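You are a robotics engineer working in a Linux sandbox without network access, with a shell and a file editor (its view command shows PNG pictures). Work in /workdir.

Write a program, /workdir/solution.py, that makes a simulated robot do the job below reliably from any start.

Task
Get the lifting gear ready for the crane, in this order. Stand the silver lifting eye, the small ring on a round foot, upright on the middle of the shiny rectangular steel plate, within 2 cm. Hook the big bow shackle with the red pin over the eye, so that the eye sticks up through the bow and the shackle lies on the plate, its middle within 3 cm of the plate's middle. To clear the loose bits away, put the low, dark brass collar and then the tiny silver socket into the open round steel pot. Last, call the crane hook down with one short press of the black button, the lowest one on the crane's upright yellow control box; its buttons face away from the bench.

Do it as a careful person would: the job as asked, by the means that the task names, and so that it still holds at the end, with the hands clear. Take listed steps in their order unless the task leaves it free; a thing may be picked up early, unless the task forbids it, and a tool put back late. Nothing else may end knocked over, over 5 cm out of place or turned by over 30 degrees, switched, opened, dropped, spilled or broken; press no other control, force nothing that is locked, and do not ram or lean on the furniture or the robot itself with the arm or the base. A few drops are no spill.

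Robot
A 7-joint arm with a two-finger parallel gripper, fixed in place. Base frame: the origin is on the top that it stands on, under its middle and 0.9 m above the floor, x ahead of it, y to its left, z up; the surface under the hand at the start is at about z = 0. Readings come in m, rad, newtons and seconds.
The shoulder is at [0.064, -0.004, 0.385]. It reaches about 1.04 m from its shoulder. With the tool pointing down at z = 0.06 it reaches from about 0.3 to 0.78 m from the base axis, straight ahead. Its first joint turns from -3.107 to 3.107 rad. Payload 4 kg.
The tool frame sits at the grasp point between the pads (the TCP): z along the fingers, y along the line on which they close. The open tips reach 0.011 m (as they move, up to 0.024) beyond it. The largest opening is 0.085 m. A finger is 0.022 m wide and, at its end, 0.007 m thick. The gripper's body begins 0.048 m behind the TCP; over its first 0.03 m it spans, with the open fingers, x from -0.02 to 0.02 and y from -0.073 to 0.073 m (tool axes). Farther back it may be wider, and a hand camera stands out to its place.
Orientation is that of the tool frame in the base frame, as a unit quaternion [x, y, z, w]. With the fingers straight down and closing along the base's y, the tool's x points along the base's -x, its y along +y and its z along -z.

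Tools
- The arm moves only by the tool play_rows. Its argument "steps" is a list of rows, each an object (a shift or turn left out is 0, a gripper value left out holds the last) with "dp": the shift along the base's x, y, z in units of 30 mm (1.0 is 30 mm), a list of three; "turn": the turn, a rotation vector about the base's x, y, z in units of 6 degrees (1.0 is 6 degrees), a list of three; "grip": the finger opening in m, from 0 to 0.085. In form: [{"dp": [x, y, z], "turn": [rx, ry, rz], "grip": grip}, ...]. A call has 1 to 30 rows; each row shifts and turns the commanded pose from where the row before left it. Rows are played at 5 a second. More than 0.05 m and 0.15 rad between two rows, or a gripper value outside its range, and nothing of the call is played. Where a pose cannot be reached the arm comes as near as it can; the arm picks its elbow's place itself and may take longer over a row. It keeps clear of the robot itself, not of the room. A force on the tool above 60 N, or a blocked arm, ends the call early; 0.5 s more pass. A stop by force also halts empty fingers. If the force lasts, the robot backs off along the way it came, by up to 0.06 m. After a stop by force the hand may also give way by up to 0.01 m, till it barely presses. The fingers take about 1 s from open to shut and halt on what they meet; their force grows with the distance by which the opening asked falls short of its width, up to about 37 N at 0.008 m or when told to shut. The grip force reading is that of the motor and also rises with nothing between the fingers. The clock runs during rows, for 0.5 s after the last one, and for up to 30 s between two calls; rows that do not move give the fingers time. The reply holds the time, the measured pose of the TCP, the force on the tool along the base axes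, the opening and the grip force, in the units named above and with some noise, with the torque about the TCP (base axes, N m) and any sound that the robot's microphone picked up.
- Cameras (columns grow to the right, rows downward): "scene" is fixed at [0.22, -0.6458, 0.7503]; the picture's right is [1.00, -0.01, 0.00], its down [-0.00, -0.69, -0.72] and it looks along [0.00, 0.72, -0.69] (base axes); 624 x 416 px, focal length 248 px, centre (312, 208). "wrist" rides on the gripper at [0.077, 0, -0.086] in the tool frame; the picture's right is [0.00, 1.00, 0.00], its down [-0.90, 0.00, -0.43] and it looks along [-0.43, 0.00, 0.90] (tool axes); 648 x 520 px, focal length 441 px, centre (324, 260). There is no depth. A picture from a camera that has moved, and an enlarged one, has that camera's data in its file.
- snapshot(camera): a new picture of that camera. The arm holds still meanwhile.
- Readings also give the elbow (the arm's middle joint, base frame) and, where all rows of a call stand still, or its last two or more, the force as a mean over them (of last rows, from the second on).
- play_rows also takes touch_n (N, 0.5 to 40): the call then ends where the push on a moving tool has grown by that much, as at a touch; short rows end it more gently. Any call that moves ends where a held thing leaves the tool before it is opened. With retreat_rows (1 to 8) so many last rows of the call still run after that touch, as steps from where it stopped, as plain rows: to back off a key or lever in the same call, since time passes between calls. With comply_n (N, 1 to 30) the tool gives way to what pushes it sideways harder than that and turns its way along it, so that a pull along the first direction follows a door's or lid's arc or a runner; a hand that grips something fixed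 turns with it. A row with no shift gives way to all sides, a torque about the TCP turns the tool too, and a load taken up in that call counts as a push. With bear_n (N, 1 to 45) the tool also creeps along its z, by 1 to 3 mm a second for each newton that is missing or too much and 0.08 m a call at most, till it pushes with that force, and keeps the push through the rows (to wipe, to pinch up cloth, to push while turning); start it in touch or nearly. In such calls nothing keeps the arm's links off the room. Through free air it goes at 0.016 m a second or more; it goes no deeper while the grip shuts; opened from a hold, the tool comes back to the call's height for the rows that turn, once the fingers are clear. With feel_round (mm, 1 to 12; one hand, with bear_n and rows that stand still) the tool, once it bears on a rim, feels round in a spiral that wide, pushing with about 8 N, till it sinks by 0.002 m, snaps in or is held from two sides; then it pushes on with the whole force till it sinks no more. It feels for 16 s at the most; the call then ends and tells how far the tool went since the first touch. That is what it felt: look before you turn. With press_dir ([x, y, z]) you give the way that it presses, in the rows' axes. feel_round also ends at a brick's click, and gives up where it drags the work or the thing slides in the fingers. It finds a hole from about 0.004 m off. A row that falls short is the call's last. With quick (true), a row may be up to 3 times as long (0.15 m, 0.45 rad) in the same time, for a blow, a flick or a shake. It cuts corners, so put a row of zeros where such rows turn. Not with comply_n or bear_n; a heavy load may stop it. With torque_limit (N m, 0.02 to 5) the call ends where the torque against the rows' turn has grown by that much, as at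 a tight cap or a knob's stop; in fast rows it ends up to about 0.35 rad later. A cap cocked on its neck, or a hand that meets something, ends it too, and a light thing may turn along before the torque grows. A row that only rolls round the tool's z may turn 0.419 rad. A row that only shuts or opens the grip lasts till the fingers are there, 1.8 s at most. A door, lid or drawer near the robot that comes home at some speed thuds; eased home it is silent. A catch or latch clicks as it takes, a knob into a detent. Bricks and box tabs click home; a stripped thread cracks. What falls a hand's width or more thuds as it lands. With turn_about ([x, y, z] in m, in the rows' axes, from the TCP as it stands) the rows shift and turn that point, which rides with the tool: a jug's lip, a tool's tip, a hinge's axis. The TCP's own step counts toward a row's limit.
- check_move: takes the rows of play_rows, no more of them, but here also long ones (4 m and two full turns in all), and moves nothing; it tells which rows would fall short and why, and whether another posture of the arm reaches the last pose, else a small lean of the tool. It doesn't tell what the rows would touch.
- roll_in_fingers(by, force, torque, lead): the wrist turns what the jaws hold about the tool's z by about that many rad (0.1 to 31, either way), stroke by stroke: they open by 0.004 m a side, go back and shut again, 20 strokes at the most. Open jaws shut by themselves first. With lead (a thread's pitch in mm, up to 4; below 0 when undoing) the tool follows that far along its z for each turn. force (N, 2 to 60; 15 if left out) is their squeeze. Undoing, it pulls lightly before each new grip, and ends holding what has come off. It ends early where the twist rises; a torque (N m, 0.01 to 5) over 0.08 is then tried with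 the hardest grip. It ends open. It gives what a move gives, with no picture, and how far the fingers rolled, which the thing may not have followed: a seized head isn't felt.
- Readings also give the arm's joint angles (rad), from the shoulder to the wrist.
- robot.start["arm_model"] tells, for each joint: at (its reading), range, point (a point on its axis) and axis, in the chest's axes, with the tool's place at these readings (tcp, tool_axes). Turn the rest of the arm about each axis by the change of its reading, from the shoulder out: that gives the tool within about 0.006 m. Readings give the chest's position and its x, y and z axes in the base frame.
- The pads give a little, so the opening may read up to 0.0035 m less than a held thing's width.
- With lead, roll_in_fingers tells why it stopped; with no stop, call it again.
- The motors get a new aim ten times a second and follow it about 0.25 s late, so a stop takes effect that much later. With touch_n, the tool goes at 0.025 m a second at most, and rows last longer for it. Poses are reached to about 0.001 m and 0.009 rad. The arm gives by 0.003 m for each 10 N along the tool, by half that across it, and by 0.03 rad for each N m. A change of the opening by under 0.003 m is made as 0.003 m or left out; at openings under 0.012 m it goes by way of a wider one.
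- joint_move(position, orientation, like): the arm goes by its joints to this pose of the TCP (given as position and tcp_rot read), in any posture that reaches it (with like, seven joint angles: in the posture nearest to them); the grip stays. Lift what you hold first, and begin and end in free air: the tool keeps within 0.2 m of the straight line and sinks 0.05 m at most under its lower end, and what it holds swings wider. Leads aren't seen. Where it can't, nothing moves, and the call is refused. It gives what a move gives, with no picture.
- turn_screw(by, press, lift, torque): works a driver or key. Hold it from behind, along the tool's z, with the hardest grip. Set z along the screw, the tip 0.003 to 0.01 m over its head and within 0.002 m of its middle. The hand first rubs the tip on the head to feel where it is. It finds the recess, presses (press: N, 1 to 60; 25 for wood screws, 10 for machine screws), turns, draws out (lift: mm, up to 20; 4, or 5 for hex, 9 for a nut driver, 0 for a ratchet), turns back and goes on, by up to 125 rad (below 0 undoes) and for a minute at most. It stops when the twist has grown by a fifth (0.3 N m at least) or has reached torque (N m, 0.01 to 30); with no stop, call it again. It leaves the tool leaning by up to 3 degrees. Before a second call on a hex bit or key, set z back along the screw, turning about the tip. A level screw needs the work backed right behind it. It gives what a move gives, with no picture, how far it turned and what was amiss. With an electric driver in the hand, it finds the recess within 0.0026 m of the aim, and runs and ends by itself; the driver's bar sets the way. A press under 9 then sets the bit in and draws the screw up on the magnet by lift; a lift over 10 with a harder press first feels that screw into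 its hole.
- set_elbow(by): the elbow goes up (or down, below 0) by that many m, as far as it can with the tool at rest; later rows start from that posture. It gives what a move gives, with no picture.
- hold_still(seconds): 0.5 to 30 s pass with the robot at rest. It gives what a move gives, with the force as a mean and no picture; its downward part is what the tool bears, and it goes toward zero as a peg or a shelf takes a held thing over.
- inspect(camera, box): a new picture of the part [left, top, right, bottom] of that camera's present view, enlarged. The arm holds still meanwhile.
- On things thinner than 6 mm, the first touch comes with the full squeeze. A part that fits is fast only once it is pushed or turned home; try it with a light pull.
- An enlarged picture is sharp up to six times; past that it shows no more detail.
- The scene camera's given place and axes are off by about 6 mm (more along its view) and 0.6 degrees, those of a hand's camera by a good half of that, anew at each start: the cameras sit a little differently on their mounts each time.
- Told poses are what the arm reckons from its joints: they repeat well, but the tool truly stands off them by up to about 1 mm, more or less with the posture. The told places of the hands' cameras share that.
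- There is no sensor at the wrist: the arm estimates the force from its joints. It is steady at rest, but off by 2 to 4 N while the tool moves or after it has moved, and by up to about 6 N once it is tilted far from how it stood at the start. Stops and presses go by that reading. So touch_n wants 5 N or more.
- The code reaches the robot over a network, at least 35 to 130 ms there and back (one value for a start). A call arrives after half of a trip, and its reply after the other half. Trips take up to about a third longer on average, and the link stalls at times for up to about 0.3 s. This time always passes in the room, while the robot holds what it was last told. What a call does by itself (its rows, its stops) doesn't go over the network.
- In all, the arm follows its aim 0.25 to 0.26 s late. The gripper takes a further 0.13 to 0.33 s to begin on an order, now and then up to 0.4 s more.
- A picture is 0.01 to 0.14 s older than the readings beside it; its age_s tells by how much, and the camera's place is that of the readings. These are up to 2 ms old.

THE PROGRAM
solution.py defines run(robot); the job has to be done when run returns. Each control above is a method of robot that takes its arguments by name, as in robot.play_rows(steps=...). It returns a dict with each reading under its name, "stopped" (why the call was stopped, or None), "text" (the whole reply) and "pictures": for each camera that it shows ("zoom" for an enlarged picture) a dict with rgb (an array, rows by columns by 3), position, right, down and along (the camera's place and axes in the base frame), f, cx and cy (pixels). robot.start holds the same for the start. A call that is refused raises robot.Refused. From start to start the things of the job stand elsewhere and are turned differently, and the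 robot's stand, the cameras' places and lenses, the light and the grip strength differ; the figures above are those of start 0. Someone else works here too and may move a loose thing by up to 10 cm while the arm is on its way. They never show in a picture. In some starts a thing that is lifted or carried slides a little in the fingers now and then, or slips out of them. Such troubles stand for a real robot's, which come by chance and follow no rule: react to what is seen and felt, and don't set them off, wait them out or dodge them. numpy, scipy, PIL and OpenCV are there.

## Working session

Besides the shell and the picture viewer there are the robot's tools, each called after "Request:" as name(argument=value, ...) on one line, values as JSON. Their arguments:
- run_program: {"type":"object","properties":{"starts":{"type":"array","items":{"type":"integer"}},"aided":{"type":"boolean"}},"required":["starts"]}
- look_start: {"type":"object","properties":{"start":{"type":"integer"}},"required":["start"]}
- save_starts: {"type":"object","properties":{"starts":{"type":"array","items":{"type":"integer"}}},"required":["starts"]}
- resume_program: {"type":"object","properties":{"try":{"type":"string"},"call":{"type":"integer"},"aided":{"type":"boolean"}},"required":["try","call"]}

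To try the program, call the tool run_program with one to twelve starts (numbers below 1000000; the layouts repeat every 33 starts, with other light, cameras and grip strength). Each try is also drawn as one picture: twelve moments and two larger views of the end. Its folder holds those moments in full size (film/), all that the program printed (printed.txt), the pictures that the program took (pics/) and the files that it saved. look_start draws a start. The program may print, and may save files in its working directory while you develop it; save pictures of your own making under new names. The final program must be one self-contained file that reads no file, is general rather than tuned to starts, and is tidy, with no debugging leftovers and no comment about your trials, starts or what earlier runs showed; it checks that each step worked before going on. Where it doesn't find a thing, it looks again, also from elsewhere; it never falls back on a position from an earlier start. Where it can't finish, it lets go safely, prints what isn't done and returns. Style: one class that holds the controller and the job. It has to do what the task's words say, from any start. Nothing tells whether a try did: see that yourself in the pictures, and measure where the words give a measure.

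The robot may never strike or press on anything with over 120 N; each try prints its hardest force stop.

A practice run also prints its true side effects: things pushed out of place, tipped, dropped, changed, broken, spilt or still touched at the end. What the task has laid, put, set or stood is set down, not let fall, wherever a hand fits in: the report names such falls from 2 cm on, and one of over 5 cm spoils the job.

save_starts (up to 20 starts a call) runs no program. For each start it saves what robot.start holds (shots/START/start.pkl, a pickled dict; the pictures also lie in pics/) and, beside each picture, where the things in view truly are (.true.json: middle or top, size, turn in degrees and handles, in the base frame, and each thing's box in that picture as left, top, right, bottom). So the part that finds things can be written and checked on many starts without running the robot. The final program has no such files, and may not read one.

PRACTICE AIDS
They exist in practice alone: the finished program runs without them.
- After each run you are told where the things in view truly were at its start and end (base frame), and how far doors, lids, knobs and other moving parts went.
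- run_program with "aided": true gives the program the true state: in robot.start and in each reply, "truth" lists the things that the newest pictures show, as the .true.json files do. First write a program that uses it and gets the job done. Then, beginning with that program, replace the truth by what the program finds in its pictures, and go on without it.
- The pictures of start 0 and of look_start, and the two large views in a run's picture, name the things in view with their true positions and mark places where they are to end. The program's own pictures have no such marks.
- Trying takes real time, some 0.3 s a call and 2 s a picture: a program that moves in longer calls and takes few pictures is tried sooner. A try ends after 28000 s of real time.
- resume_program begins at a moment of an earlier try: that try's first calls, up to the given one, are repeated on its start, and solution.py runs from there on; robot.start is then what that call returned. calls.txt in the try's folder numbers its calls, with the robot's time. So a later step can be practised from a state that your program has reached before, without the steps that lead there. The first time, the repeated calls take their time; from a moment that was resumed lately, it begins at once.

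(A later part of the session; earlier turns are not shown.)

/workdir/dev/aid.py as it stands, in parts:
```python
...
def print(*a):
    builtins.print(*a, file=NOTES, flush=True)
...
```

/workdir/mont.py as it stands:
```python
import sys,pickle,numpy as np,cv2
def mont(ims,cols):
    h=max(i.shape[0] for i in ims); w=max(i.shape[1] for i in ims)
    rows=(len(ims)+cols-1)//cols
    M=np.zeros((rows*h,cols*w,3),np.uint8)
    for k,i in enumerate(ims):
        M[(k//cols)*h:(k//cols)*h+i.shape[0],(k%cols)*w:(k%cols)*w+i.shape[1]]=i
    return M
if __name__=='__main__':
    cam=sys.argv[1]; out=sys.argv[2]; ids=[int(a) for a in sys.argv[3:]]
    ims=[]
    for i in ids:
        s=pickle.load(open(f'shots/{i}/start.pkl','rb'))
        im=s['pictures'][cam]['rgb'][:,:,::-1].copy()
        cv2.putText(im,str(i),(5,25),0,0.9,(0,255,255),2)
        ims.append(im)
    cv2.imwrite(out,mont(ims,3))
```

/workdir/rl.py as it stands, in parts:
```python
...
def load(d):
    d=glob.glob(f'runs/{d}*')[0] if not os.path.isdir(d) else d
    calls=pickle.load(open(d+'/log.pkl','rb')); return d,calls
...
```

```bash
cd /workdir; ls runs/021_start100; sed -n '/put_in_pot socket/,$p' runs/021_start100/notes.txt | head -90; cat calls.py; cat rl.py | head -50
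```

```text
calls.txt
film
film.png
log.pkl
notes.txt
pics
printed.txt
solution.py
116 t192 c30 put_in_pot socket
116 t192 c30 look_at pot
119 t194 c31   confirm pot True 0.94/0.94   err [3, 2, 0] yaw 0 tilt 0/0
119 t194 c31 look_at socket
122 t200 c31   confirm socket True 0.68/0.67   err [2, 2, 0] yaw 0 tilt 0/0
122 t200 c31 grasp socket
123 t201 c32   plan plan_grasp [1.45, 0.38, 0.0, 1.0]
126 t204 c32   confirm socket True 0.67/0.67   err [2, 2, 0] yaw 0 tilt 0/0
130 t207 c32   confirm socket True 0.61/0.61   err [2, 2, 0] yaw 0 tilt 0/0
133 t214 c33   load socket  [-9, 0, 40] err [32, 30, 83] yaw 0 tilt 1/151 op 0.0123
133 t214 c33 bring pot
133 t214 c34   plan plan_release [3.76, -0.12, 0.15, 0.01, -0.01, 0.03]
134 t214 c35 heard thud, thud, thud, thud
134 t214 c35 stopped stopped in row 1: the held thing left the tool; th [0.7, -0.4, -2.3]
134 t217 c35 SETBACK the socket slipped out of the fingers
134 t217 c35 recover
136 t219 c35 put_in_pot socket
136 t219 c35 look_at pot
139 t226 c36   confirm pot True 0.94/0.94   err [3, 2, 0] yaw 0 tilt 0/0
139 t226 c36 trace socket
141 t226 c38   confirm socket False 0.42/0.29/0.36/0.42/0.40/0.37   err [1051, 299, 906] yaw 0 tilt 0/180
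142 t226 c38   confirm socket False 0.13/0.13/0.15/0.10/0.09/0.13   err [1024, 306, 902] yaw 0 tilt 90/180
142 t226 c38 seek ['socket']
145 t235 c41   confirm socket False 0.15/0.24/0.23/0.17/0.17/0.23/0.25/0.21/0.23/0.27/0.34   err [529, 186, 920] yaw 0 tilt 0/180
148 t240 c43   confirm socket False 0.43/0.41/0.43/0.54/0.23/0.43  leak 0.00 err [470, 230, 915] yaw 0 tilt 90/180
149 t240 c44   confirm socket True 0.45/0.70/0.69/0.61/0.69/0.44/0.40/0.37/0.38/0.40/0.54  leak 0.00 err [520, 194, 897] yaw 0 tilt 98/180
149 t240 c44 put_in_pot socket
149 t240 c44 look_at pot
152 t248 c44   confirm pot True 0.93/0.93   err [3, 2, 0] yaw 0 tilt 0/0
152 t248 c44 look_at socket
155 t254 c45   confirm socket True 0.46/0.46/0.38/0.33/0.60/0.19/0.22   err [522, 194, 916] yaw 0 tilt 87/180
155 t254 c45 grasp socket
156 t256 c46   plan plan_grasp [-0.25, -0.73, 0.05, 2.45]
159 t262 c47   confirm socket False 0.12/0.40/0.51/0.36/0.18/0.41/0.20 LOOKS  err [520, 191, 915] yaw 0 tilt 90/180
160 t262 c67   confirm socket False 0.44/0.46/0.27/0.28/0.53/0.55  leak 0.00 err [440, 245, 915] yaw 0 tilt 90/180
160 t262 c67 look_at socket
163 t287 c68   confirm socket True 0.50/0.50/0.44/0.39/0.50/0.31/0.25   err [523, 191, 915] yaw 0 tilt 90/180
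164 t288 c69   plan plan_grasp [-0.23, -0.68, 0.05, 2.77]
167 t292 c70   confirm socket False 0.18/0.35/0.32/0.50/0.32/0.33/0.38/0.20/0.29/0.38/0.34/0.19 LOOKS  err [526, 190, 915] yaw 0 tilt 90/180
168 t292 c90   confirm socket False 0.43/0.42/0.31/0.46/0.42/0.43   err [442, 245, 915] yaw 0 tilt 90/180
168 t292 c90 look_at socket
171 t316 c91   confirm socket True 0.51/0.51/0.65/0.46/0.46/0.40/0.52/0.52/0.26/0.36/0.29/0.21   err [522, 192, 896] yaw 0 tilt 86/180
172 t318 c92   plan plan_grasp [-0.23, -0.73, 0.05, 2.87]
175 t322 c93   confirm socket True 0.19/0.43/0.26/0.58/0.36/0.51/0.29/0.20/0.30/0.41/0.20/0.20   err [523, 191, 917] yaw 0 tilt 99/180
176 t324 c94   plan plan_grasp [-0.26, -0.64, 0.05, 2.74]
179 t327 c96   confirm socket False 0.21/0.32/0.49/0.51/0.29/0.40/0.36/0.34/0.36/0.41/0.33/0.17 LOOKS  err [526, 193, 915] yaw 0 tilt 90/180
180 t327 c116   confirm socket True 0.57  leak 0.00 err [332, 347, 895] yaw 0 tilt 90/180
181 t348 c116   plan plan_grasp [0.0, 0.51, 0.0, 0.3]
184 t354 c117   confirm socket False 0.01/0.02/0.02/0.02/0.02/0.02/0.03   err [332, 346, 895] yaw 0 tilt 90/180
185 t354 c119   confirm socket False 0.54/0.54/0.38/0.46/0.34/0.58  leak 0.00 err [462, 309, 915] yaw 0 tilt 90/180
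186 t354 c119   confirm socket True 0.50/0.62/0.64/0.38/0.41/0.50/0.51/0.38/0.36/0.29/0.24  leak 0.00 err [391, 348, 915] yaw 0 tilt 88/180
186 t354 c119 SETBACK the socket does not keep still
186 t354 c119 recover
187 t358 c119 put_in_pot socket
187 t358 c119 look_at pot
190 t365 c120   confirm pot True 0.94/0.94   err [3, 2, 0] yaw 0 tilt 0/0
190 t365 c120 look_at socket
193 t371 c121   confirm socket True 0.46/0.46/0.45/0.60/0.32/0.37/0.49/0.42/0.28/0.26/0.32/0.25   err [392, 349, 915] yaw 0 tilt 89/180
193 t371 c121 grasp socket
194 t373 c122   plan plan_grasp [0.01, 0.28, -0.02, 1.81]
197 t375 c123   confirm socket True 0.35/0.41/0.52/0.54/0.52/0.38/0.35/0.38/0.16/0.22/0.31/0.29   err [389, 352, 916] yaw 0 tilt 95/180
201 t378 c124   confirm socket True 0.42/0.34/0.61/0.36/0.60/0.54/0.25/0.29/0.15/0.29/0.26/0.29   err [391, 345, 899] yaw 0 tilt 106/180
202 t381 c124   plan plan_grasp [-0.0, 0.57, -0.03, 1.75]
205 t383 c125   confirm socket True 0.23/0.39/0.39/0.46/0.38/0.34/0.60/0.47/0.18/0.29/0.22/0.19   err [388, 347, 896] yaw 0 tilt 95/180
206 t385 c126   plan plan_grasp [0.0, 0.38, -0.02, 1.92]
209 t386 c127   confirm socket True 0.37/0.51/0.44/0.54/0.43/0.45/0.44/0.50/0.33/0.29/0.34/0.28   err [391, 353, 915] yaw 0 tilt 90/180
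210 t388 c127   plan plan_grasp [0.01, 0.31, -0.02, 1.58]
213 t390 c128   confirm socket True 0.40/0.40/0.56/0.39/0.37/0.37/0.30/0.33/0.22/0.20/0.25/0.23   err [388, 347, 897] yaw 0 tilt 96/180
214 t391 c129   plan plan_grasp [0.0, 0.41, -0.02, 1.67]
217 t393 c129   confirm socket True 0.30/0.54/0.45/0.46/0.38/0.38/0.46/0.44/0.30/0.32/0.32/0.29   err [391, 353, 915] yaw 0 tilt 90/180
217 t393 c129 SETBACK the socket does not keep still
217 t393 c129 recover
218 t396 c129 put_in_pot socket
218 t396 c129 look_at pot
221 t401 c130   confirm pot True 0.93/0.93   err [3, 2, 0] yaw 0 tilt 0/0
221 t401 c130 look_at socket
224 t407 c131   confirm socket True 0.32/0.62   err [392, 349, 915] yaw 0 tilt 90/180
224 t407 c131 grasp socket
225 t408 c132   plan plan_grasp [0.01, 0.28, -0.02, 1.01]
228 t410 c132   confirm socket False 0.37/0.41/0.40/0.40/0.22/0.32/0.29/0.32/0.26/0.24/0.28/0.28   err [392, 349, 915] yaw 0 tilt 90/180
229 t410 c134   confirm socket False 0.24/0.48/0.31/0.23/0.33/0.22/0.26/0.31/0.32/0.21/0.19  leak 0.66 err [437, 354, 915] yaw 0 tilt 90/180
230 t410 c135   confirm socket False 0.27/0.23/0.48/0.23/0.27/0.35/0.34/0.32/0.28/0.28/0.21  leak 0.46 err [406, 246, 915] yaw 0 tilt 90/180
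231 t410 c135   confirm socket False 0.28/0.57/0.48/0.29/0.27/0.36/0.35/0.29/0.28/0.27/0.20  leak 0.36 err [406, 246, 915] yaw 0 tilt 90/180
232 t410 c136   confirm socket False 0.28/0.38/0.29/0.27/0.24/0.38/0.27/0.30/0.29/0.38/0.29   err [417, 356, 920] yaw 0 tilt 0/180
233 t410 c137   confirm socket False 0.28/0.25/0.25/0.25/0.23/0.24   err [461, 316, 920] yaw 0 tilt 0/180
233 t410 c137 look_at socket
236 t417 c137   confirm socket False 0.43/0.43/0.42/0.39/0.42/0.34/0.37/0.39/0.27/0.22/0.27/0.22   err [392, 349, 915] yaw 0 tilt 90/180
237 t417 c140   confirm socket True 0.56/0.56/0.18/0.65/0.47/0.37  leak 0.00 err [510, 193, 917] yaw 0 tilt 82/180
240 t422 c140   confirm socket True -0.03/0.50/0.23/0.11/0.16/0.29/0.65   err [517, 188, 916] yaw 0 tilt 86/180
241 t423 c141   plan plan_grasp [0.25, -0.94, -0.05, 3.73]
import sys,numpy as np
from rl import *
d,c=load(sys.argv[1])
for i in range(int(sys.argv[2]),int(sys.argv[3])):
    n,k,r,st=c[i]
    if r is None: print(i,n,'refused'); continue
    if 'position' not in r: continue
    g=[x['grip'] for x in k.get('steps',[]) if 'grip' in x]
    print(i,n[:8],len(k.get('steps',[])),np.round(g,3).tolist(),k.get('touch_n',''),np.round(np.array(r['position'])*1000).astype(int).tolist(),'op',r['opening'],'gf',r['grasp_force'],'F',np.round(r['force'],1).tolist(),(r.get('stopped') or '')[:40],r.get('heard') or '')
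"""Helpers to load a logged run."""
import pickle,glob,numpy as np,cv2,os
import core as S
from mont import mont
def load(d):
    d=glob.glob(f'runs/{d}*')[0] if not os.path.isdir(d) else d
    calls=pickle.load(open(d+'/log.pkl','rb')); return d,calls
def told(d,calls,i,cam=None):
    name,k,r,st=calls[i]; cam=cam or list(r['pictures'])[0]
    files=[f for f in sorted(glob.glob(f'{d}/pics/*.png')) if '/000_' not in f]; ids=[j for j,c in enumerate(calls) if j and c[2] and c[2]['pictures']]
    p=dict(r['pictures'][cam]); p['rgb']=cv2.imread(files[ids.index(i)] if i else f'{d}/pics/000_{cam}.png')[:,:,::-1].copy(); return p
def pic(d,calls,i):
    name,k,r,st=calls[i]; t=told(d,calls,i)
    corr=st['hand']@st['camera_error']@np.linalg.inv(st['hand']) if k['camera']=='wrist' else np.eye(4)
    p=S.picture_from(t,corr); p.rgb=t['rgb']; p.camera=k['camera']; return p
def draw(im,p,body,frame,col=(0,0,255)):
    pts,_,_=S.outline(p,body,frame)
    for q in S.pixels_of(p,S.carried(frame,pts)): cv2.circle(im,(int(round(q[0])),int(round(q[1]))),1,col,-1)
def show(d,calls,ids,cols=3,scale=1,things=True,out='view/m.png'):
    ims=[]
    for i in ids:
        while not (calls[i][2] and calls[i][2]['pictures']): i-=1
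        p=pic(d,calls,i); im=p.rgb[:,:,::-1].copy(); st=calls[min(i+1,len(calls)-1)][3] or calls[i][3]
        if things:
            for n,f in st['things'].items(): draw(im,p,S.THINGS[n],f)
            if st['held']: draw(im,p,S.THINGS[st['held']['name']],st['hand']@st['held']['frame'],(0,255,0))
            if st['box'] is not None: draw(im,p,S.BOX,st['box'],(255,0,0))
        cv2.putText(im,str(i),(5,25),0,0.8,(0,255,255),2); ims.append(cv2.resize(im,None,fx=scale,fy=scale,interpolation=cv2.INTER_AREA))
    cv2.imwrite(out,mont(ims,cols))
if __name__=='__main__':
    import sys
    d,c=load(sys.argv[1]); ids=[int(a) for a in sys.argv[2:] if a.isdigit()]
    show(d,c,ids,cols=min(len(ids),3) if len(ids)!=4 else 2,scale=1 if len(ids)<=4 else 0.7,things='raw' not in sys.argv)
```

```bash
cd /workdir; python calls.py runs/021_start100 120 136
```

```text
120 play_row 22 []  [381, -391, 177] op 0.0852 gf 0.1 F [0.9, -0.1, -1.7]  
123 play_row 1 [0.085]  [381, -391, 177] op 0.0852 gf 0.1 F [0.8, 0.2, -1.7]  
124 play_row 6 []  [397, -368, 132] op 0.0852 gf 0.1 F [0.4, -0.5, -0.6]  
127 play_row 1 [0.044]  [397, -368, 133] op 0.0439 gf 0.0 F [0.3, -0.3, -0.3]  
128 play_row 3 []  [396, -363, 89] op 0.0439 gf 0.0 F [1.3, 0.4, 1.0]  
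131 play_row 5 [] 10 [397, -358, 40] op 0.0439 gf 0.1 F [0.5, -1.0, 0.0]  
132 play_row 1 [0.0]  [397, -358, 40] op 0.0168 gf 33.4 F [0.7, -1.0, 0.3]  
133 play_row 9 []  [396, -368, 133] op 0.0123 gf 1.6 F [0.6, 0.1, -2.8]  
134 play_row 30 []  [396, -367, 133] op 0.0 gf 24.0 F [0.7, -0.4, -2.3] stopped in row 1: the held thing left th thud, thud, thud, thud
135 hold_sti 0 []  [396, -367, 133] op 0.0 gf 23.9 F [0.3, -0.4, -2.3]  
```

```bash
cd /workdir; cat runs/021_start100/printed.txt | cut -c1-400 | head -40; python rl.py 021_start100 130 140 148 149 raw
```

```text
Not done: put the socket into the pot (there is no clear way to take the socket)
Not done: call the hook down (there is no clear way to take the socket)
```

View /workdir/view/m.png

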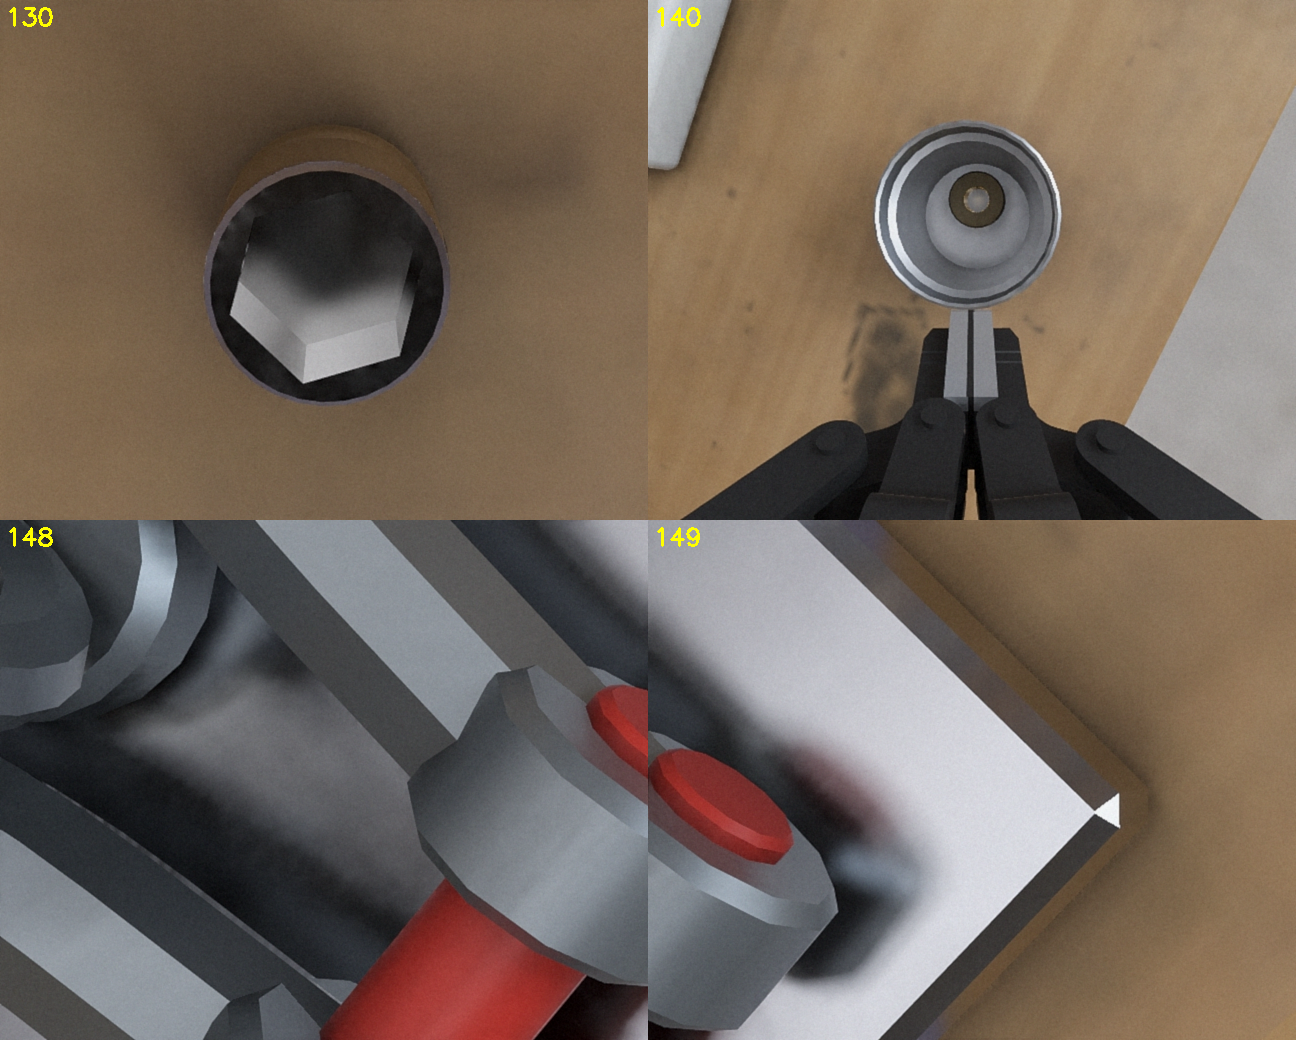

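```bash
cd /workdir; cat > fp.py <<'E'
import glob,re,sys,collections
import numpy as np
rows=[]
for f in sorted(glob.glob('runs/*/notes.txt')):
    n=int(f.split('/')[1][:3])
    if n<12: continue
    for l in open(f):
        m=re.match(r'\s*(\d+) t\d+ c\d+\s+confirm (\w+) (True|False) ([-\d./]+)\s*(LOOKS)?\s*(leak [\d.]+)? err \[(.*)\] yaw (\S+) tilt (\d+)/(\S+)',l)
        if not m: continue
        e=np.array([int(x) for x in m[7].split(',')])
        rows.append((f.split('/')[1],int(m[1]),m[2],m[3]=='True',[float(x) for x in m[4].split('/')],m[5],m[6],np.linalg.norm(e),int(m[9]),m[10]))
for name in ('socket','collar','eye'):
    print('==',name)
    r=[x for x in rows if x[2]==name]
    tp=[x for x in r if x[3] and x[7]<15]
    for lab,sel in (('upright',[x for x in tp if x[8]<20]),('lying',[x for x in tp if x[8]>=20])):
        s=[max(x[4]) for x in sel]
        if s: print(lab,len(s),np.percentile(s,[0,2,10,50]).round(2),'many fits',sum(len(x[4])>2 for x in sel))
    print('TP with lean',[(x[0],x[1],x[4][:2],max(x[4]),x[8],x[9]) for x in tp if len(x[4])>2 and max(x[4][2:])>max(x[4][:2])+0.06][:20])
    fp=[x for x in r if x[3] and x[7]>=15 and x[0]!='021_start100']
    print('FP',[(x[0],x[1],max(x[4]),int(x[7]),x[8],x[9]) for x in fp][:30])
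    fn=[x for x in r if not x[3] and x[7]<10]
    print('FN',[(x[0],x[1],max(x[4]),x[5],x[6],x[8],x[9]) for x in fn][:30])
E
python fp.py
```

```text
== socket
upright 182 [0.55 0.56 0.58 0.65] many fits 5
lying 53 [0.58 0.6  0.66 0.7 ] many fits 7
TP with lean [('018_start13', 145, [0.02, 0.55], 0.66, 10, '0'), ('020_start105', 139, [0.56, 0.57], 0.67, 21, '0'), ('020_start105', 143, [0.61, 0.61], 0.68, 20, '0'), ('020_start121', 194, [0.45, 0.45], 0.62, 7, '3'), ('020_start124', 148, [0.63, 0.62], 0.73, 95, '90')]
FP [('014_start1', 18, 0.64, 239, 0, '0'), ('015_start1', 18, 0.75, 238, 0, '0'), ('015_start1', 165, 0.58, 517, 90, '0'), ('015_start1', 168, 0.73, 513, 90, '0'), ('015_start1', 172, 0.69, 514, 74, '0'), ('015_start1', 175, 0.71, 514, 74, '0'), ('015_start1', 188, 0.72, 514, 94, '0'), ('015_start1', 192, 0.64, 517, 115, '0'), ('015_start1', 195, 0.72, 515, 115, '0'), ('015_start1', 208, 0.72, 514, 95, '0'), ('015_start1', 213, 0.55, 536, 90, '0'), ('015_start1', 222, 0.63, 514, 90, '0'), ('015_start1', 225, 0.73, 514, 90, '0'), ('015_start1', 228, 0.58, 514, 90, '0'), ('015_start1', 286, 0.55, 20, 90, '40'), ('015_start1', 292, 0.52, 20, 90, '40'), ('015_start1', 300, 0.5, 20, 90, '40'), ('015_start1', 308, 0.58, 20, 90, '40'), ('015_start2', 19, 0.76, 422, 0, '0'), ('015_start2', 120, 0.69, 627, 90, '0'), ('015_start2', 123, 0.74, 626, 90, '0'), ('015_start2', 127, 0.57, 628, 90, '0'), ('015_start2', 154, 0.73, 149, 90, '0'), ('015_start2', 158, 0.59, 152, 90, '0'), ('015_start2', 174, 0.69, 227, 90, '0'), ('016_start2', 224, 0.61, 19, 90, '52'), ('016_start7', 228, 0.72, 19, 0, '0'), ('017_start20', 157, 0.69, 20, 0, '0'), ('017_start27', 136, 0.69, 20, 0, '13'), ('020_start100', 254, 0.52, 18, 90, '51')]
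FN [('020_start105', 19, 0.56, None, 'leak 0.00', 0, '0'), ('020_start105', 20, 0.36, None, None, 0, '0'), ('020_start117', 136, 0.51, None, 'leak 0.00', 0, '36'), ('020_start117', 138, 0.52, None, 'leak 0.00', 0, '36'), ('020_start123', 238, 0.38, None, None, 0, '90'), ('020_start124', 16, 0.55, None, 'leak 0.03', 0, '0'), ('020_start124', 144, 0.32, None, None, 90, '90'), ('021_start151', 19, 0.55, None, 'leak 0.00', 0, '0')]
== collar
upright 272 [0.66 0.74 0.78 0.82] many fits 0
lying 6 [0.7  0.7  0.7  0.77] many fits 1
TP with lean [('020_start121', 141, [0.65, 0.65], 0.8, 92, '90')]
FP []
FN [('017_start4', 208, 0.75, 'LOOKS', None, 0, '0'), ('017_start4', 209, 0.33, None, None, 90, '0'), ('017_start4', 213, 0.76, 'LOOKS', None, 0, '0'), ('017_start4', 220, 0.76, 'LOOKS', None, 0, '0'), ('017_start4', 226, 0.81, 'LOOKS', None, 0, '0'), ('017_start4', 232, 0.82, 'LOOKS', None, 0, '0'), ('017_start4', 238, 0.82, 'LOOKS', None, 0, '0'), ('017_start4', 248, 0.82, 'LOOKS', None, 0, '0'), ('017_start4', 254, 0.81, 'LOOKS', None, 0, '0'), ('017_start4', 255, 0.37, None, None, 90, '0'), ('017_start4', 261, 0.82, 'LOOKS', None, 0, '0'), ('017_start4', 267, 0.8, 'LOOKS', None, 0, '0'), ('017_start4', 277, 0.82, 'LOOKS', None, 0, '0'), ('017_start4', 283, 0.82, 'LOOKS', None, 0, '0'), ('017_start4', 289, 0.82, 'LOOKS', None, 0, '0'), ('017_start4', 295, 0.82, 'LOOKS', None, 0, '0'), ('017_start4', 296, 0.36, None, None, 90, '0'), ('017_start4', 306, 0.82, 'LOOKS', None, 0, '0'), ('017_start4', 312, 0.82, 'LOOKS', None, 0, '0'), ('017_start4', 313, 0.32, None, None, 90, '0'), ('017_start4', 319, 0.8, 'LOOKS', None, 0, '0'), ('017_start4', 325, 0.83, 'LOOKS', None, 0, '0'), ('017_start4', 326, 0.3, None, None, 90, '0'), ('017_start4', 336, 0.8, 'LOOKS', None, 0, '0'), ('017_start4',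 342, 0.81, 'LOOKS', None, 0, '0'), ('017_start4', 348, 0.82, 'LOOKS', None, 0, '0'), ('017_start4', 354, 0.82, 'LOOKS', None, 0, '0'), ('017_start4', 364, 0.81, 'LOOKS', None, 0, '0'), ('017_start4', 370, 0.82, 'LOOKS', None, 0, '0'), ('017_start4', 376, 0.82, 'LOOKS', None, 0, '0')]
== eye
upright 456 [0.47 0.59 0.66 0.81] many fits 48
lying 31 [0.58 0.6  0.61 0.64] many fits 24
TP with lean [('017_start14', 247, [0.6, 0.61], 0.67, 0, '0'), ('017_start14', 312, [0.28, 0.32], 0.69, 125, '127'), ('017_start14', 315, [0.5, 0.58], 0.64, 125, '127'), ('017_start14', 319, [0.25, 0.41], 0.68, 137, '127'), ('017_start14', 327, [0.57, 0.56], 0.63, 137, '127'), ('017_start14', 344, [0.43, 0.55], 0.63, 104, '104'), ('017_start14', 348, [0.61, 0.61], 0.74, 109, '104'), ('017_start14', 358, [0.53, 0.55], 0.62, 103, '104'), ('017_start14', 362, [0.52, 0.59], 0.73, 109, '104'), ('018_start4', 55, [0.57, 0.57], 0.68, 98, '104'), ('018_start4', 63, [0.49, 0.5], 0.61, 103, '104'), ('020_start100', 58, [0.54, 0.54], 0.61, 97, '96'), ('020_start100', 62, [0.53, 0.58], 0.65, 92, '96'), ('020_start100', 66, [0.18, 0.5], 0.62, 95, '96'), ('020_start100', 97, [0.44, 0.53], 0.62, 98, '104'), ('020_start100', 110, [0.5, 0.51], 0.64, 106, '104'), ('020_start100', 114, [0.56, 0.57], 0.67, 100, '104'), ('020_start124', 73, [0.51, 0.53], 0.61, 1, '0'), ('020_start131', 102, [0.53, 0.53], 0.64, 2, '0'), ('021_start160', 143, [0.65, 0.68], 0.76, 6, '0')]
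FP []
FN [('015_start1', 54, 0.49, None, None, 0, '0'), ('016_start5', 72, 0.27, None, None, 0, '0'), ('017_start14', 279, 0.75, None, 'leak 0.13', 0, '0'), ('017_start14', 282, 0.69, None, 'leak 0.14', 0, '0'), ('018_start0', 35, 0.42, None, None, 0, '0')]
```

```bash
cd /workdir; cat reconf.py disc.py; grep -l "slipped" runs/*/notes.txt | xargs grep -h "slipped" | awk '{print $6}' | sort | uniq -c; grep "slipped" runs/*/notes.txt
```

```text
"""Re-runs every logged confirm with the present code and compares."""
import sys,re; sys.path.insert(0,'/workdir')
from disc import *
from collections import defaultdict
st=defaultdict(list)
for d in sorted(sum([glob.glob(f'runs/{a}*') for a in sys.argv[1:]],[])):
    d,c=load(d); upset=set(); seen=0
    for l in open(d+'/notes.txt'):
        m=re.match(r' *(\d+) \S+ \S+ +(?:load|SETBACK the) (\w+)',l)
        if m: upset.add(m.group(2))
        m=re.match(r' *(\d+) .*confirm (\w+) True.*tilt (\d+)/(\d+)',l)
        if not m: continue
        i=int(m.group(1)); n=m.group(2)
        if n not in upset or c[i][0]!='inspect' or (i>160 and '020_start124' in d): continue
        j=job_at(d,c,i); j.upset=upset; p=j.take_picture(part=[1]); j.enlarged=lambda *a:p
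        T=truth_at(c,i)[NAMES[n]]; k=j.things.get(n); b=S.THINGS[n]
        after=c[i+1][3]['things'].get(n)
        if after is None: continue
        g=k if k is not None and S.gap(k,after)<0.012 and 'leak' not in l else S.laid(b,after,0)
        ok=j.confirm(p,n,g); f=j.things.get(n)
        h={'plate': 0.01, 'eye': 0.031, 'shackle': 0.014, 'pot': 0.04, 'collar': 0.01, 'socket': 0.014}[n]
        e=lambda f:np.round(1000*(S.carried(f,[0,0,h])-T['centre'])).astype(int).tolist(); t=lambda f:int(np.degrees(np.arccos(min(1,f[2,2]))))
        if not ok or max(map(abs,e(f)))>4 or abs(t(f)-T['tilt'])>8: print(d[5:],i,n,ok,ok and (e(f),t(f)),'was',e(after),t(after),'true',T['tilt'],T['centre'][2],flush=True)
        st[n].append(bool(ok))
print({n:(sum(v),len(v)) for n,v in st.items()})
"""Offline: stage-one discovery on the wide wrist pictures of logged aided runs."""
import sys,time
from rl import *
from types import SimpleNamespace as NS
NAMES = {'plate': 'jig plate', 'eye': 'lifting eye', 'shackle': 'big bow shackle', 'pot': 'oil pot', 'collar': 'brass collar', 'socket': 'socket'}
class Stub:
    def __init__(s,d,c): s.d,s.c,s.i=d,c,0; s.start=c[0][2]
    def snapshot(s,camera): return {'pictures':{camera:told(s.d,s.c,s.i)}}
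    def inspect(s,camera,box): return {'pictures':{'zoom':told(s.d,s.c,s.i)}}
def job_at(d,c,i):
    r=Stub(d,c); r.i=i; j=S.LiftingGearJob(r); st=c[i][3]
    j.hand=st['hand']; j.reply=dict(j.reply,opening=st['opening']); j.things=dict(st['things']); j.box=st['box']; j.camera_error=st['camera_error']; j.wood=st['wood']; j.held=st['held'] and NS(**st['held'])
    return j
def truth_at(c,i):
    T={}
    for k in list(range(len(c)-1,i,-1))+list(range(i+1)):
        for t in (c[k][2] or {}).get('truth') or []: T[t['name']]=t
    return T
if __name__=='__main__':
  for run in sys.argv[2:]:
    d,c=load(run); last=None
    for i,(name,k,r,st) in enumerate(c):
        if name!='snapshot' or k['camera']!='wrist' or st['wood'] is None or st['held'] or st['hand'][2,3]<0.2: continue
        j=job_at(d,c,i); p=j.take_picture(); T=truth_at(c,i); j.things={}
        if sys.argv[1]=='upset': j.upset={'eye','socket','collar'}
        out=[]
        for n in S.THINGS:
            if NAMES[n] not in T: continue
            ctr=np.array(T[NAMES[n]]['centre']); b=S.THINGS[n]
            tf=S.upright(ctr-[0,0,b.size[2]/2],np.radians(T[NAMES[n]]['yaw']))
            vis=S.sample(p.clear,S.pixels_of(p,S.carried(tf,b.hull))).mean()
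            C=j.candidates(p,n); bare=j.bare_in(p,j.wood,())
            s=''.join('T' if S.length((S.carried(f,b.middle)-ctr)[:2])<0.015 else 'f' for f in C)
            if 'f' in s or (vis>0.9 and 'T' not in s): out.append('%s(%.1f):%s'%(n,vis,s)+''.join(' [%s %.2f]'%(np.round(S.carried(np.linalg.inv(j.box),S.place_of(f))[:2],2),S.leak(p,bare,b,f)) for f,x in zip(C[:2],s) if x=='f'))
        print(run,i,*out,flush=True)
      7 collar
      8 eye
      4 shackle
      4 socket
runs/015_start1/notes.txt:237 t366 c50 SETBACK the socket slipped out of the fingers
runs/015_start2/notes.txt:166 t222 c24 SETBACK the socket slipped out of the fingers
runs/017_start14/notes.txt:185 t280 c46 SETBACK the shackle slipped out of the fingers
runs/017_start14/notes.txt:216 t332 c53 SETBACK the shackle slipped out of the fingers
runs/017_start14/notes.txt:254 t412 c79 SETBACK the shackle slipped out of the fingers
runs/017_start14/notes.txt:272 t435 c80 SETBACK the eye slipped out of the fingers
runs/017_start14/notes.txt:304 t490 c99 SETBACK the eye slipped out of the fingers
runs/017_start14/notes.txt:374 t587 c111 SETBACK the eye slipped out of the fingers
runs/017_start4/notes.txt:440 t541 c93 SETBACK the collar slipped out of the fingers
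runs/017_start4/notes.txt:462 t568 c96 SETBACK the collar slipped out of the fingers
runs/018_start4/notes.txt: 45 t62 c11 SETBACK the eye slipped out of the fingers
runs/018_start4/notes.txt:142 t211 c27 SETBACK the collar slipped out of the fingers
runs/020_start100/notes.txt: 43 t64 c13 SETBACK the eye slipped out of the fingers
runs/020_start100/notes.txt:190 t287 c51 SETBACK the collar slipped out of the fingers
runs/020_start121/notes.txt: 75 t110 c15 SETBACK the shackle slipped out of the fingers
runs/020_start121/notes.txt:127 t187 c23 SETBACK the collar slipped out of the fingers
runs/020_start123/notes.txt: 59 t94 c14 SETBACK the eye slipped out of the fingers
runs/020_start123/notes.txt:137 t206 c24 SETBACK the collar slipped out of the fingers
runs/020_start123/notes.txt:160 t233 c28 SETBACK the collar slipped out of the fingers
runs/020_start124/notes.txt:133 t199 c22 SETBACK the socket slipped out of the fingers
runs/020_start131/notes.txt: 39 t53 c10 SETBACK the eye slipped out of the fingers
runs/021_start100/notes.txt:134 t217 c35 SETBACK the socket slipped out of the fingers
runs/021_start134/notes.txt: 47 t65 c12 SETBACK the eye slipped out of the fingers
```

```bash
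cd /workdir; awk '$1>=125 && $1<=165' runs/021_start130/notes.txt | cut -c1-170; python calls.py runs/021_start130 133 143; echo; awk '$1>=36 && $1<=100' runs/021_start139/notes.txt | cut -c1-170
```

```text
125 t196 c26   confirm pot True 0.87/0.88   err [-1, -1, 0] yaw 0 tilt 0/0
125 t196 c26 look_at socket
128 t200 c26   confirm socket True 0.72/0.73   err [0, -1, 0] yaw 0 tilt 0/0
128 t200 c27 grasp socket
129 t201 c27   plan plan_grasp [-1.28, 0.38, 0.0, 0.53]
132 t204 c27   confirm socket True 0.75/0.75   err [0, -2, 0] yaw 0 tilt 0/0
136 t206 c28   confirm socket True 0.68/0.68   err [-1, -2, 0] yaw 0 tilt 0/0
137 t206 c28 MOVED socket [314, -762, 14] [385, -777, 14] 144.0 0
140 t215 c28 SETBACK the fingers missed the socket
140 t215 c28 recover
141 t217 c28 put_in_pot socket
141 t217 c28 look_at pot
144 t220 c28   confirm pot True 0.87/0.88   err [-1, -2, 0] yaw 0 tilt 0/0
144 t220 c28 look_at socket
147 t224 c29   confirm socket False 0.01/0.01/0.01/0.05/0.01/0.02/0.02   err [-72, 12, 0] yaw 0 tilt 0/0
148 t224 c30   confirm socket True 0.62  leak 0.01 err [-1, 0, 0] yaw 0 tilt 0/0
151 t228 c30   confirm socket True 0.70/0.71   err [-1, -1, 0] yaw 0 tilt 0/0
151 t228 c30 grasp socket
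152 t230 c31   plan plan_grasp [-1.19, 0.51, 0.0, 0.0]
155 t232 c31   confirm socket True 0.74/0.74   err [-2, -1, 0] yaw 0 tilt 0/0
159 t235 c31   confirm socket True 0.74/0.74   err [-2, -1, 0] yaw 0 tilt 0/0
162 t242 c31   load socket  [-12, 0, 39] err [0, -1, 0] yaw 0 tilt 1/1 op 0.019
162 t242 c31 bring pot
162 t242 c32   plan plan_release [-0.79, 0.56, -0.14, -0.01, -0.0, 0.05]
163 t247 c33   load socket  [-12, 0, 39] err [0, -1, 0] yaw 0 tilt 8/9 op 0.019
165 t247 c33   confirm pot True 0.86/0.86   err [-1, -1, 0] yaw 0 tilt 0/0
133 play_row 1 [0.044]  [309, -746, 134] op 0.0439 gf 0.1 F [1.8, -0.2, -0.1]  
134 play_row 3 []  [311, -752, 90] op 0.0439 gf 0.1 F [0.7, 0.4, 0.8]  
137 play_row 5 [] 10 [312, -757, 39] op 0.0439 gf 0.1 F [0.7, 1.2, 1.1]  
138 play_row 1 [0.0]  [312, -757, 40] op 0.0 gf 17.9 F [0.7, 1.1, 0.9]  
139 play_row 1 [0.044]  [312, -757, 40] op 0.0439 gf 0.1 F [0.6, 1.2, 1.2]  
140 play_row 6 []  [307, -747, 133] op 0.0439 gf 0.1 F [0.7, -0.5, -0.2]  
141 hold_sti 0 []  [307, -747, 133] op 0.0439 gf 0.0 F [0.7, -0.4, 0.0]  
142 play_row 10 []  [558, -647, 196] op 0.0439 gf 0.1 F [0.2, 1.1, -0.5]  

 39 t45 c9   confirm eye True 0.83/0.83   err [0, 1, 0] yaw 0 tilt 0/0
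 42 t52 c9   load eye  [-1, 1, 52] err [0, 1, 0] yaw 0 tilt 0/0 op 0.0129
 42 t52 c9 bring plate
 42 t52 c10   plan plan_setting [0.0, 0.0, 0.0, 1.0]
 43 t59 c10   load eye  [-1, 1, 52] err [1, 0, 0] yaw -0 tilt 0/0 op 0.0129
 44 t59 c11   confirm plate True 0.95/0.95   err [0, -2, 0] yaw 0 tilt 0/0
 46 t64 c11 stopped stopped in row 8: the force on the tool changed by [0.4, 0.4, -3.3]
 46 t66 c11   lowered 1 [0.4, 0.4, -3.3]
 46 t66 c11 let_go
 49 t71 c11 look_at eye plate
 52 t73 c11   confirm eye True 0.81/0.81   err [-1, -1, 0] yaw 0 tilt 0/0
 52 t73 c11   confirm plate True 0.98/0.98   err [0, -1, 0] yaw 0 tilt 0/0
 52 t73 c11 hook_shackle
 52 t73 c11 look_at shackle
 55 t76 c11   confirm shackle True 0.83/0.83   err [1, -1, 0] yaw -0 tilt 0/3
 55 t76 c12   plan plan_grasp [0.0, -0.0, 0.0, 0.96]
 55 t76 c12 grasp shackle
 56 t78 c13   plan plan_grasp [0.0, -0.0, 0.0, 0.49]
 58 t84 c13   confirm shackle True 0.84/0.84   err [0, 0, 0] yaw -0 tilt 0/3
 61 t86 c13   confirm shackle True 0.84/0.84   err [0, 1, 0] yaw -0 tilt 0/3
 65 t94 c13   load shackle 0.78/0.76 [25, 0, 17] err [-1, 1, 1] yaw -0 tilt 1/6 op 0.0751
 65 t94 c13 bring eye
 65 t94 c14   plan plan_setting [-0.0, -0.0, 0.0, 1.35]
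 66 t94 c14 MOVED lifting eye [462, 61, 51] [469, 51, 51] 80.0 0
 67 t100 c14   load shackle 0.24/0.76 [18, 0, 26] err [0, 0, 0] yaw -1 tilt 30/36 op 0.0748
 69 t100 c15   confirm eye False 0.10/0.18/0.28/0.24/0.20/0.20/0.30   err [-8, 6, 0] yaw -25 tilt 0/0
 69 t100 c18 look_at eye
 72 t106 c19   confirm eye False 0.16/0.25/0.20/0.21/0.17/0.23/0.20   err [-8, 7, 0] yaw -25 tilt 0/0
 73 t106 c24   confirm eye True 0.78  leak 0.16 err [1, 1, 0] yaw 1 tilt 0/0
 73 t106 c28   TRAVEL False off 79 [0.22, 0.43, 0.14, -2.34, 0.0, -0.0] [0.9, 0.9, 1.1, 1.6, -0.5, 1.2, -1.9]
 73 t106 c28 SETBACK there is no clear way to bring the shackle to the eye
 73 t106 c28 recover
 75 t119 c28 put_aside
 75 t119 c29   plan plan_setting [-0.01, -0.0, -0.01, 98.55]
 78 t129 c30 stopped stopped in row 9: the force on the tool changed by [0.2, 0.7, -8.9]
 78 t132 c30   lowered 4 [0.2, 0.7, -8.9]
 78 t132 c30 let_go
 80 t135 c30 hook_shackle
 80 t135 c30 look_at shackle
 83 t138 c30   confirm shackle True 0.84/0.83   err [0, 1, 0] yaw 0 tilt 0/3
 83 t138 c31   plan plan_grasp [0.0, 0.0, 0.0, 0.5]
 83 t138 c31 grasp shackle
 84 t139 c32   plan plan_grasp [0.0, 0.0, 0.0, 0.48]
 86 t142 c32   confirm shackle True 0.83/0.83   err [0, 1, 0] yaw 0 tilt 0/3
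 89 t144 c32   confirm shackle True 0.83/0.83   err [0, 1, 0] yaw 0 tilt 0/3
 93 t153 c32   load shackle 0.36/0.83 [17, -1, 26] err [0, 1, 0] yaw 0 tilt 30/36 op 0.0748
 93 t153 c32 bring eye
 93 t153 c33   plan plan_setting [0.0, 0.0, 0.0, 1.38]
 95 t159 c33   load shackle 0.81/0.82 [17, -1, 26] err [1, 2, 3] yaw -0 tilt 30/34 op 0.0745
 97 t159 c34   confirm eye True 0.63/0.63/0.64/0.30/0.27/0.55/0.44   err [0, 0, 0] yaw 0 tilt 0/0
 99 t162 c34   load shackle 0.62/0.81 [21, 0, 28] err [0, 0, 0] yaw -0 tilt 27/31 op 0.0745
```

```bash
cd /workdir; python calls.py runs/021_start139 62 76; python - <<'E'
from rl import *
d,c=load('021_start139')
for i in range(62,74):
    n,k,r,st=c[i]
    print(i,n,[(t['name'],np.round(np.array(t['centre'])*1000).astype(int).tolist(),t['yaw'],t['tilt']) for t in (r.get('truth') or []) if t['name'] in('lifting eye','big bow shackle')])
n,k,r,st=c[66]
p=np.array(c[65][2]['position'])+np.cumsum([x['dp'] for x in k['steps']],0)*0.03
print(np.round(p*1000).astype(int).tolist()); print(np.round([x['turn'] for x in k['steps']],2)[:,2])
E
grep -h "load shackle" runs/02*/notes.txt | sed 's/.*tilt //' | awk '{split($1,a,"/"); print int(a[2]/5)*5}' | sort -n | uniq -c; python rl.py 021_start139 65 67 69 73
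```

```text
62 play_row 5 [] 10 [258, 205, 17] op 0.0853 gf 0.1 F [-0.2, 1.8, -0.5]  
63 play_row 1 [0.0]  [257, 205, 17] op 0.0751 gf 27.0 F [-1.5, 0.5, 4.2]  
64 play_row 9 []  [257, 206, 112] op 0.0751 gf 25.9 F [0.1, 0.1, -15.6]  
66 play_row 17 []  [481, 92, 136] op 0.0748 gf 25.9 F [0.6, 0.9, -12.3]  
70 play_row 6 []  [482, 92, 216] op 0.0748 gf 25.9 F [-0.5, 0.6, -14.9]  
74 hold_sti 0 []  [482, 92, 216] op 0.0748 gf 25.3 F [-0.7, 0.8, -14.7]  
75 play_row 1 []  [482, 92, 216] op 0.0748 gf 25.2 F [-0.6, 0.8, -14.7]  
62 play_rows [('lifting eye', [462, 61, 51], 58.0, 0), ('big bow shackle', [275, 186, 14], -45.0, 3)]
63 play_rows [('lifting eye', [462, 61, 51], 58.0, 0), ('big bow shackle', [276, 186, 14], -45.0, 3)]
64 play_rows [('lifting eye', [462, 61, 51], 58.0, 0), ('big bow shackle', [276, 187, 108], -45.0, 6)]
65 snapshot [('lifting eye', [462, 61, 51], 58.0, 0), ('big bow shackle', [276, 187, 108], -45.0, 6)]
66 play_rows [('lifting eye', [469, 51, 51], 80.0, 0), ('big bow shackle', [468, 71, 122], -121.0, 36)]
67 snapshot [('lifting eye', [469, 51, 51], 80.0, 0), ('big bow shackle', [468, 71, 122], -121.0, 36)]
68 snapshot [('lifting eye', [469, 51, 51], 80.0, 0), ('big bow shackle', [468, 71, 122], -121.0, 36)]
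69 inspect [('lifting eye', [469, 51, 51], 80.0, 0), ('big bow shackle', [468, 71, 123], -121.0, 36)]
70 play_rows [('lifting eye', [469, 51, 51], 80.0, 0), ('big bow shackle', [467, 68, 210], -122.0, 20)]
71 snapshot [('lifting eye', [469, 51, 51], 80.0, 0), ('big bow shackle', [467, 68, 209], -122.0, 20)]
72 inspect [('lifting eye', [469, 51, 51], 80.0, 0), ('big bow shackle', [467, 68, 209], -122.0, 20)]
73 inspect [('lifting eye', [469, 51, 51], 80.0, 0), ('big bow shackle', [467, 68, 209], -122.0, 20)]
     46 0
      6 5
      1 10
      3 15
      3 20
      2 25
      3 30
     10 35Traceback (most recent call last):
  File "<stdin>", line 7, in <module>
KeyError: 'position'
```

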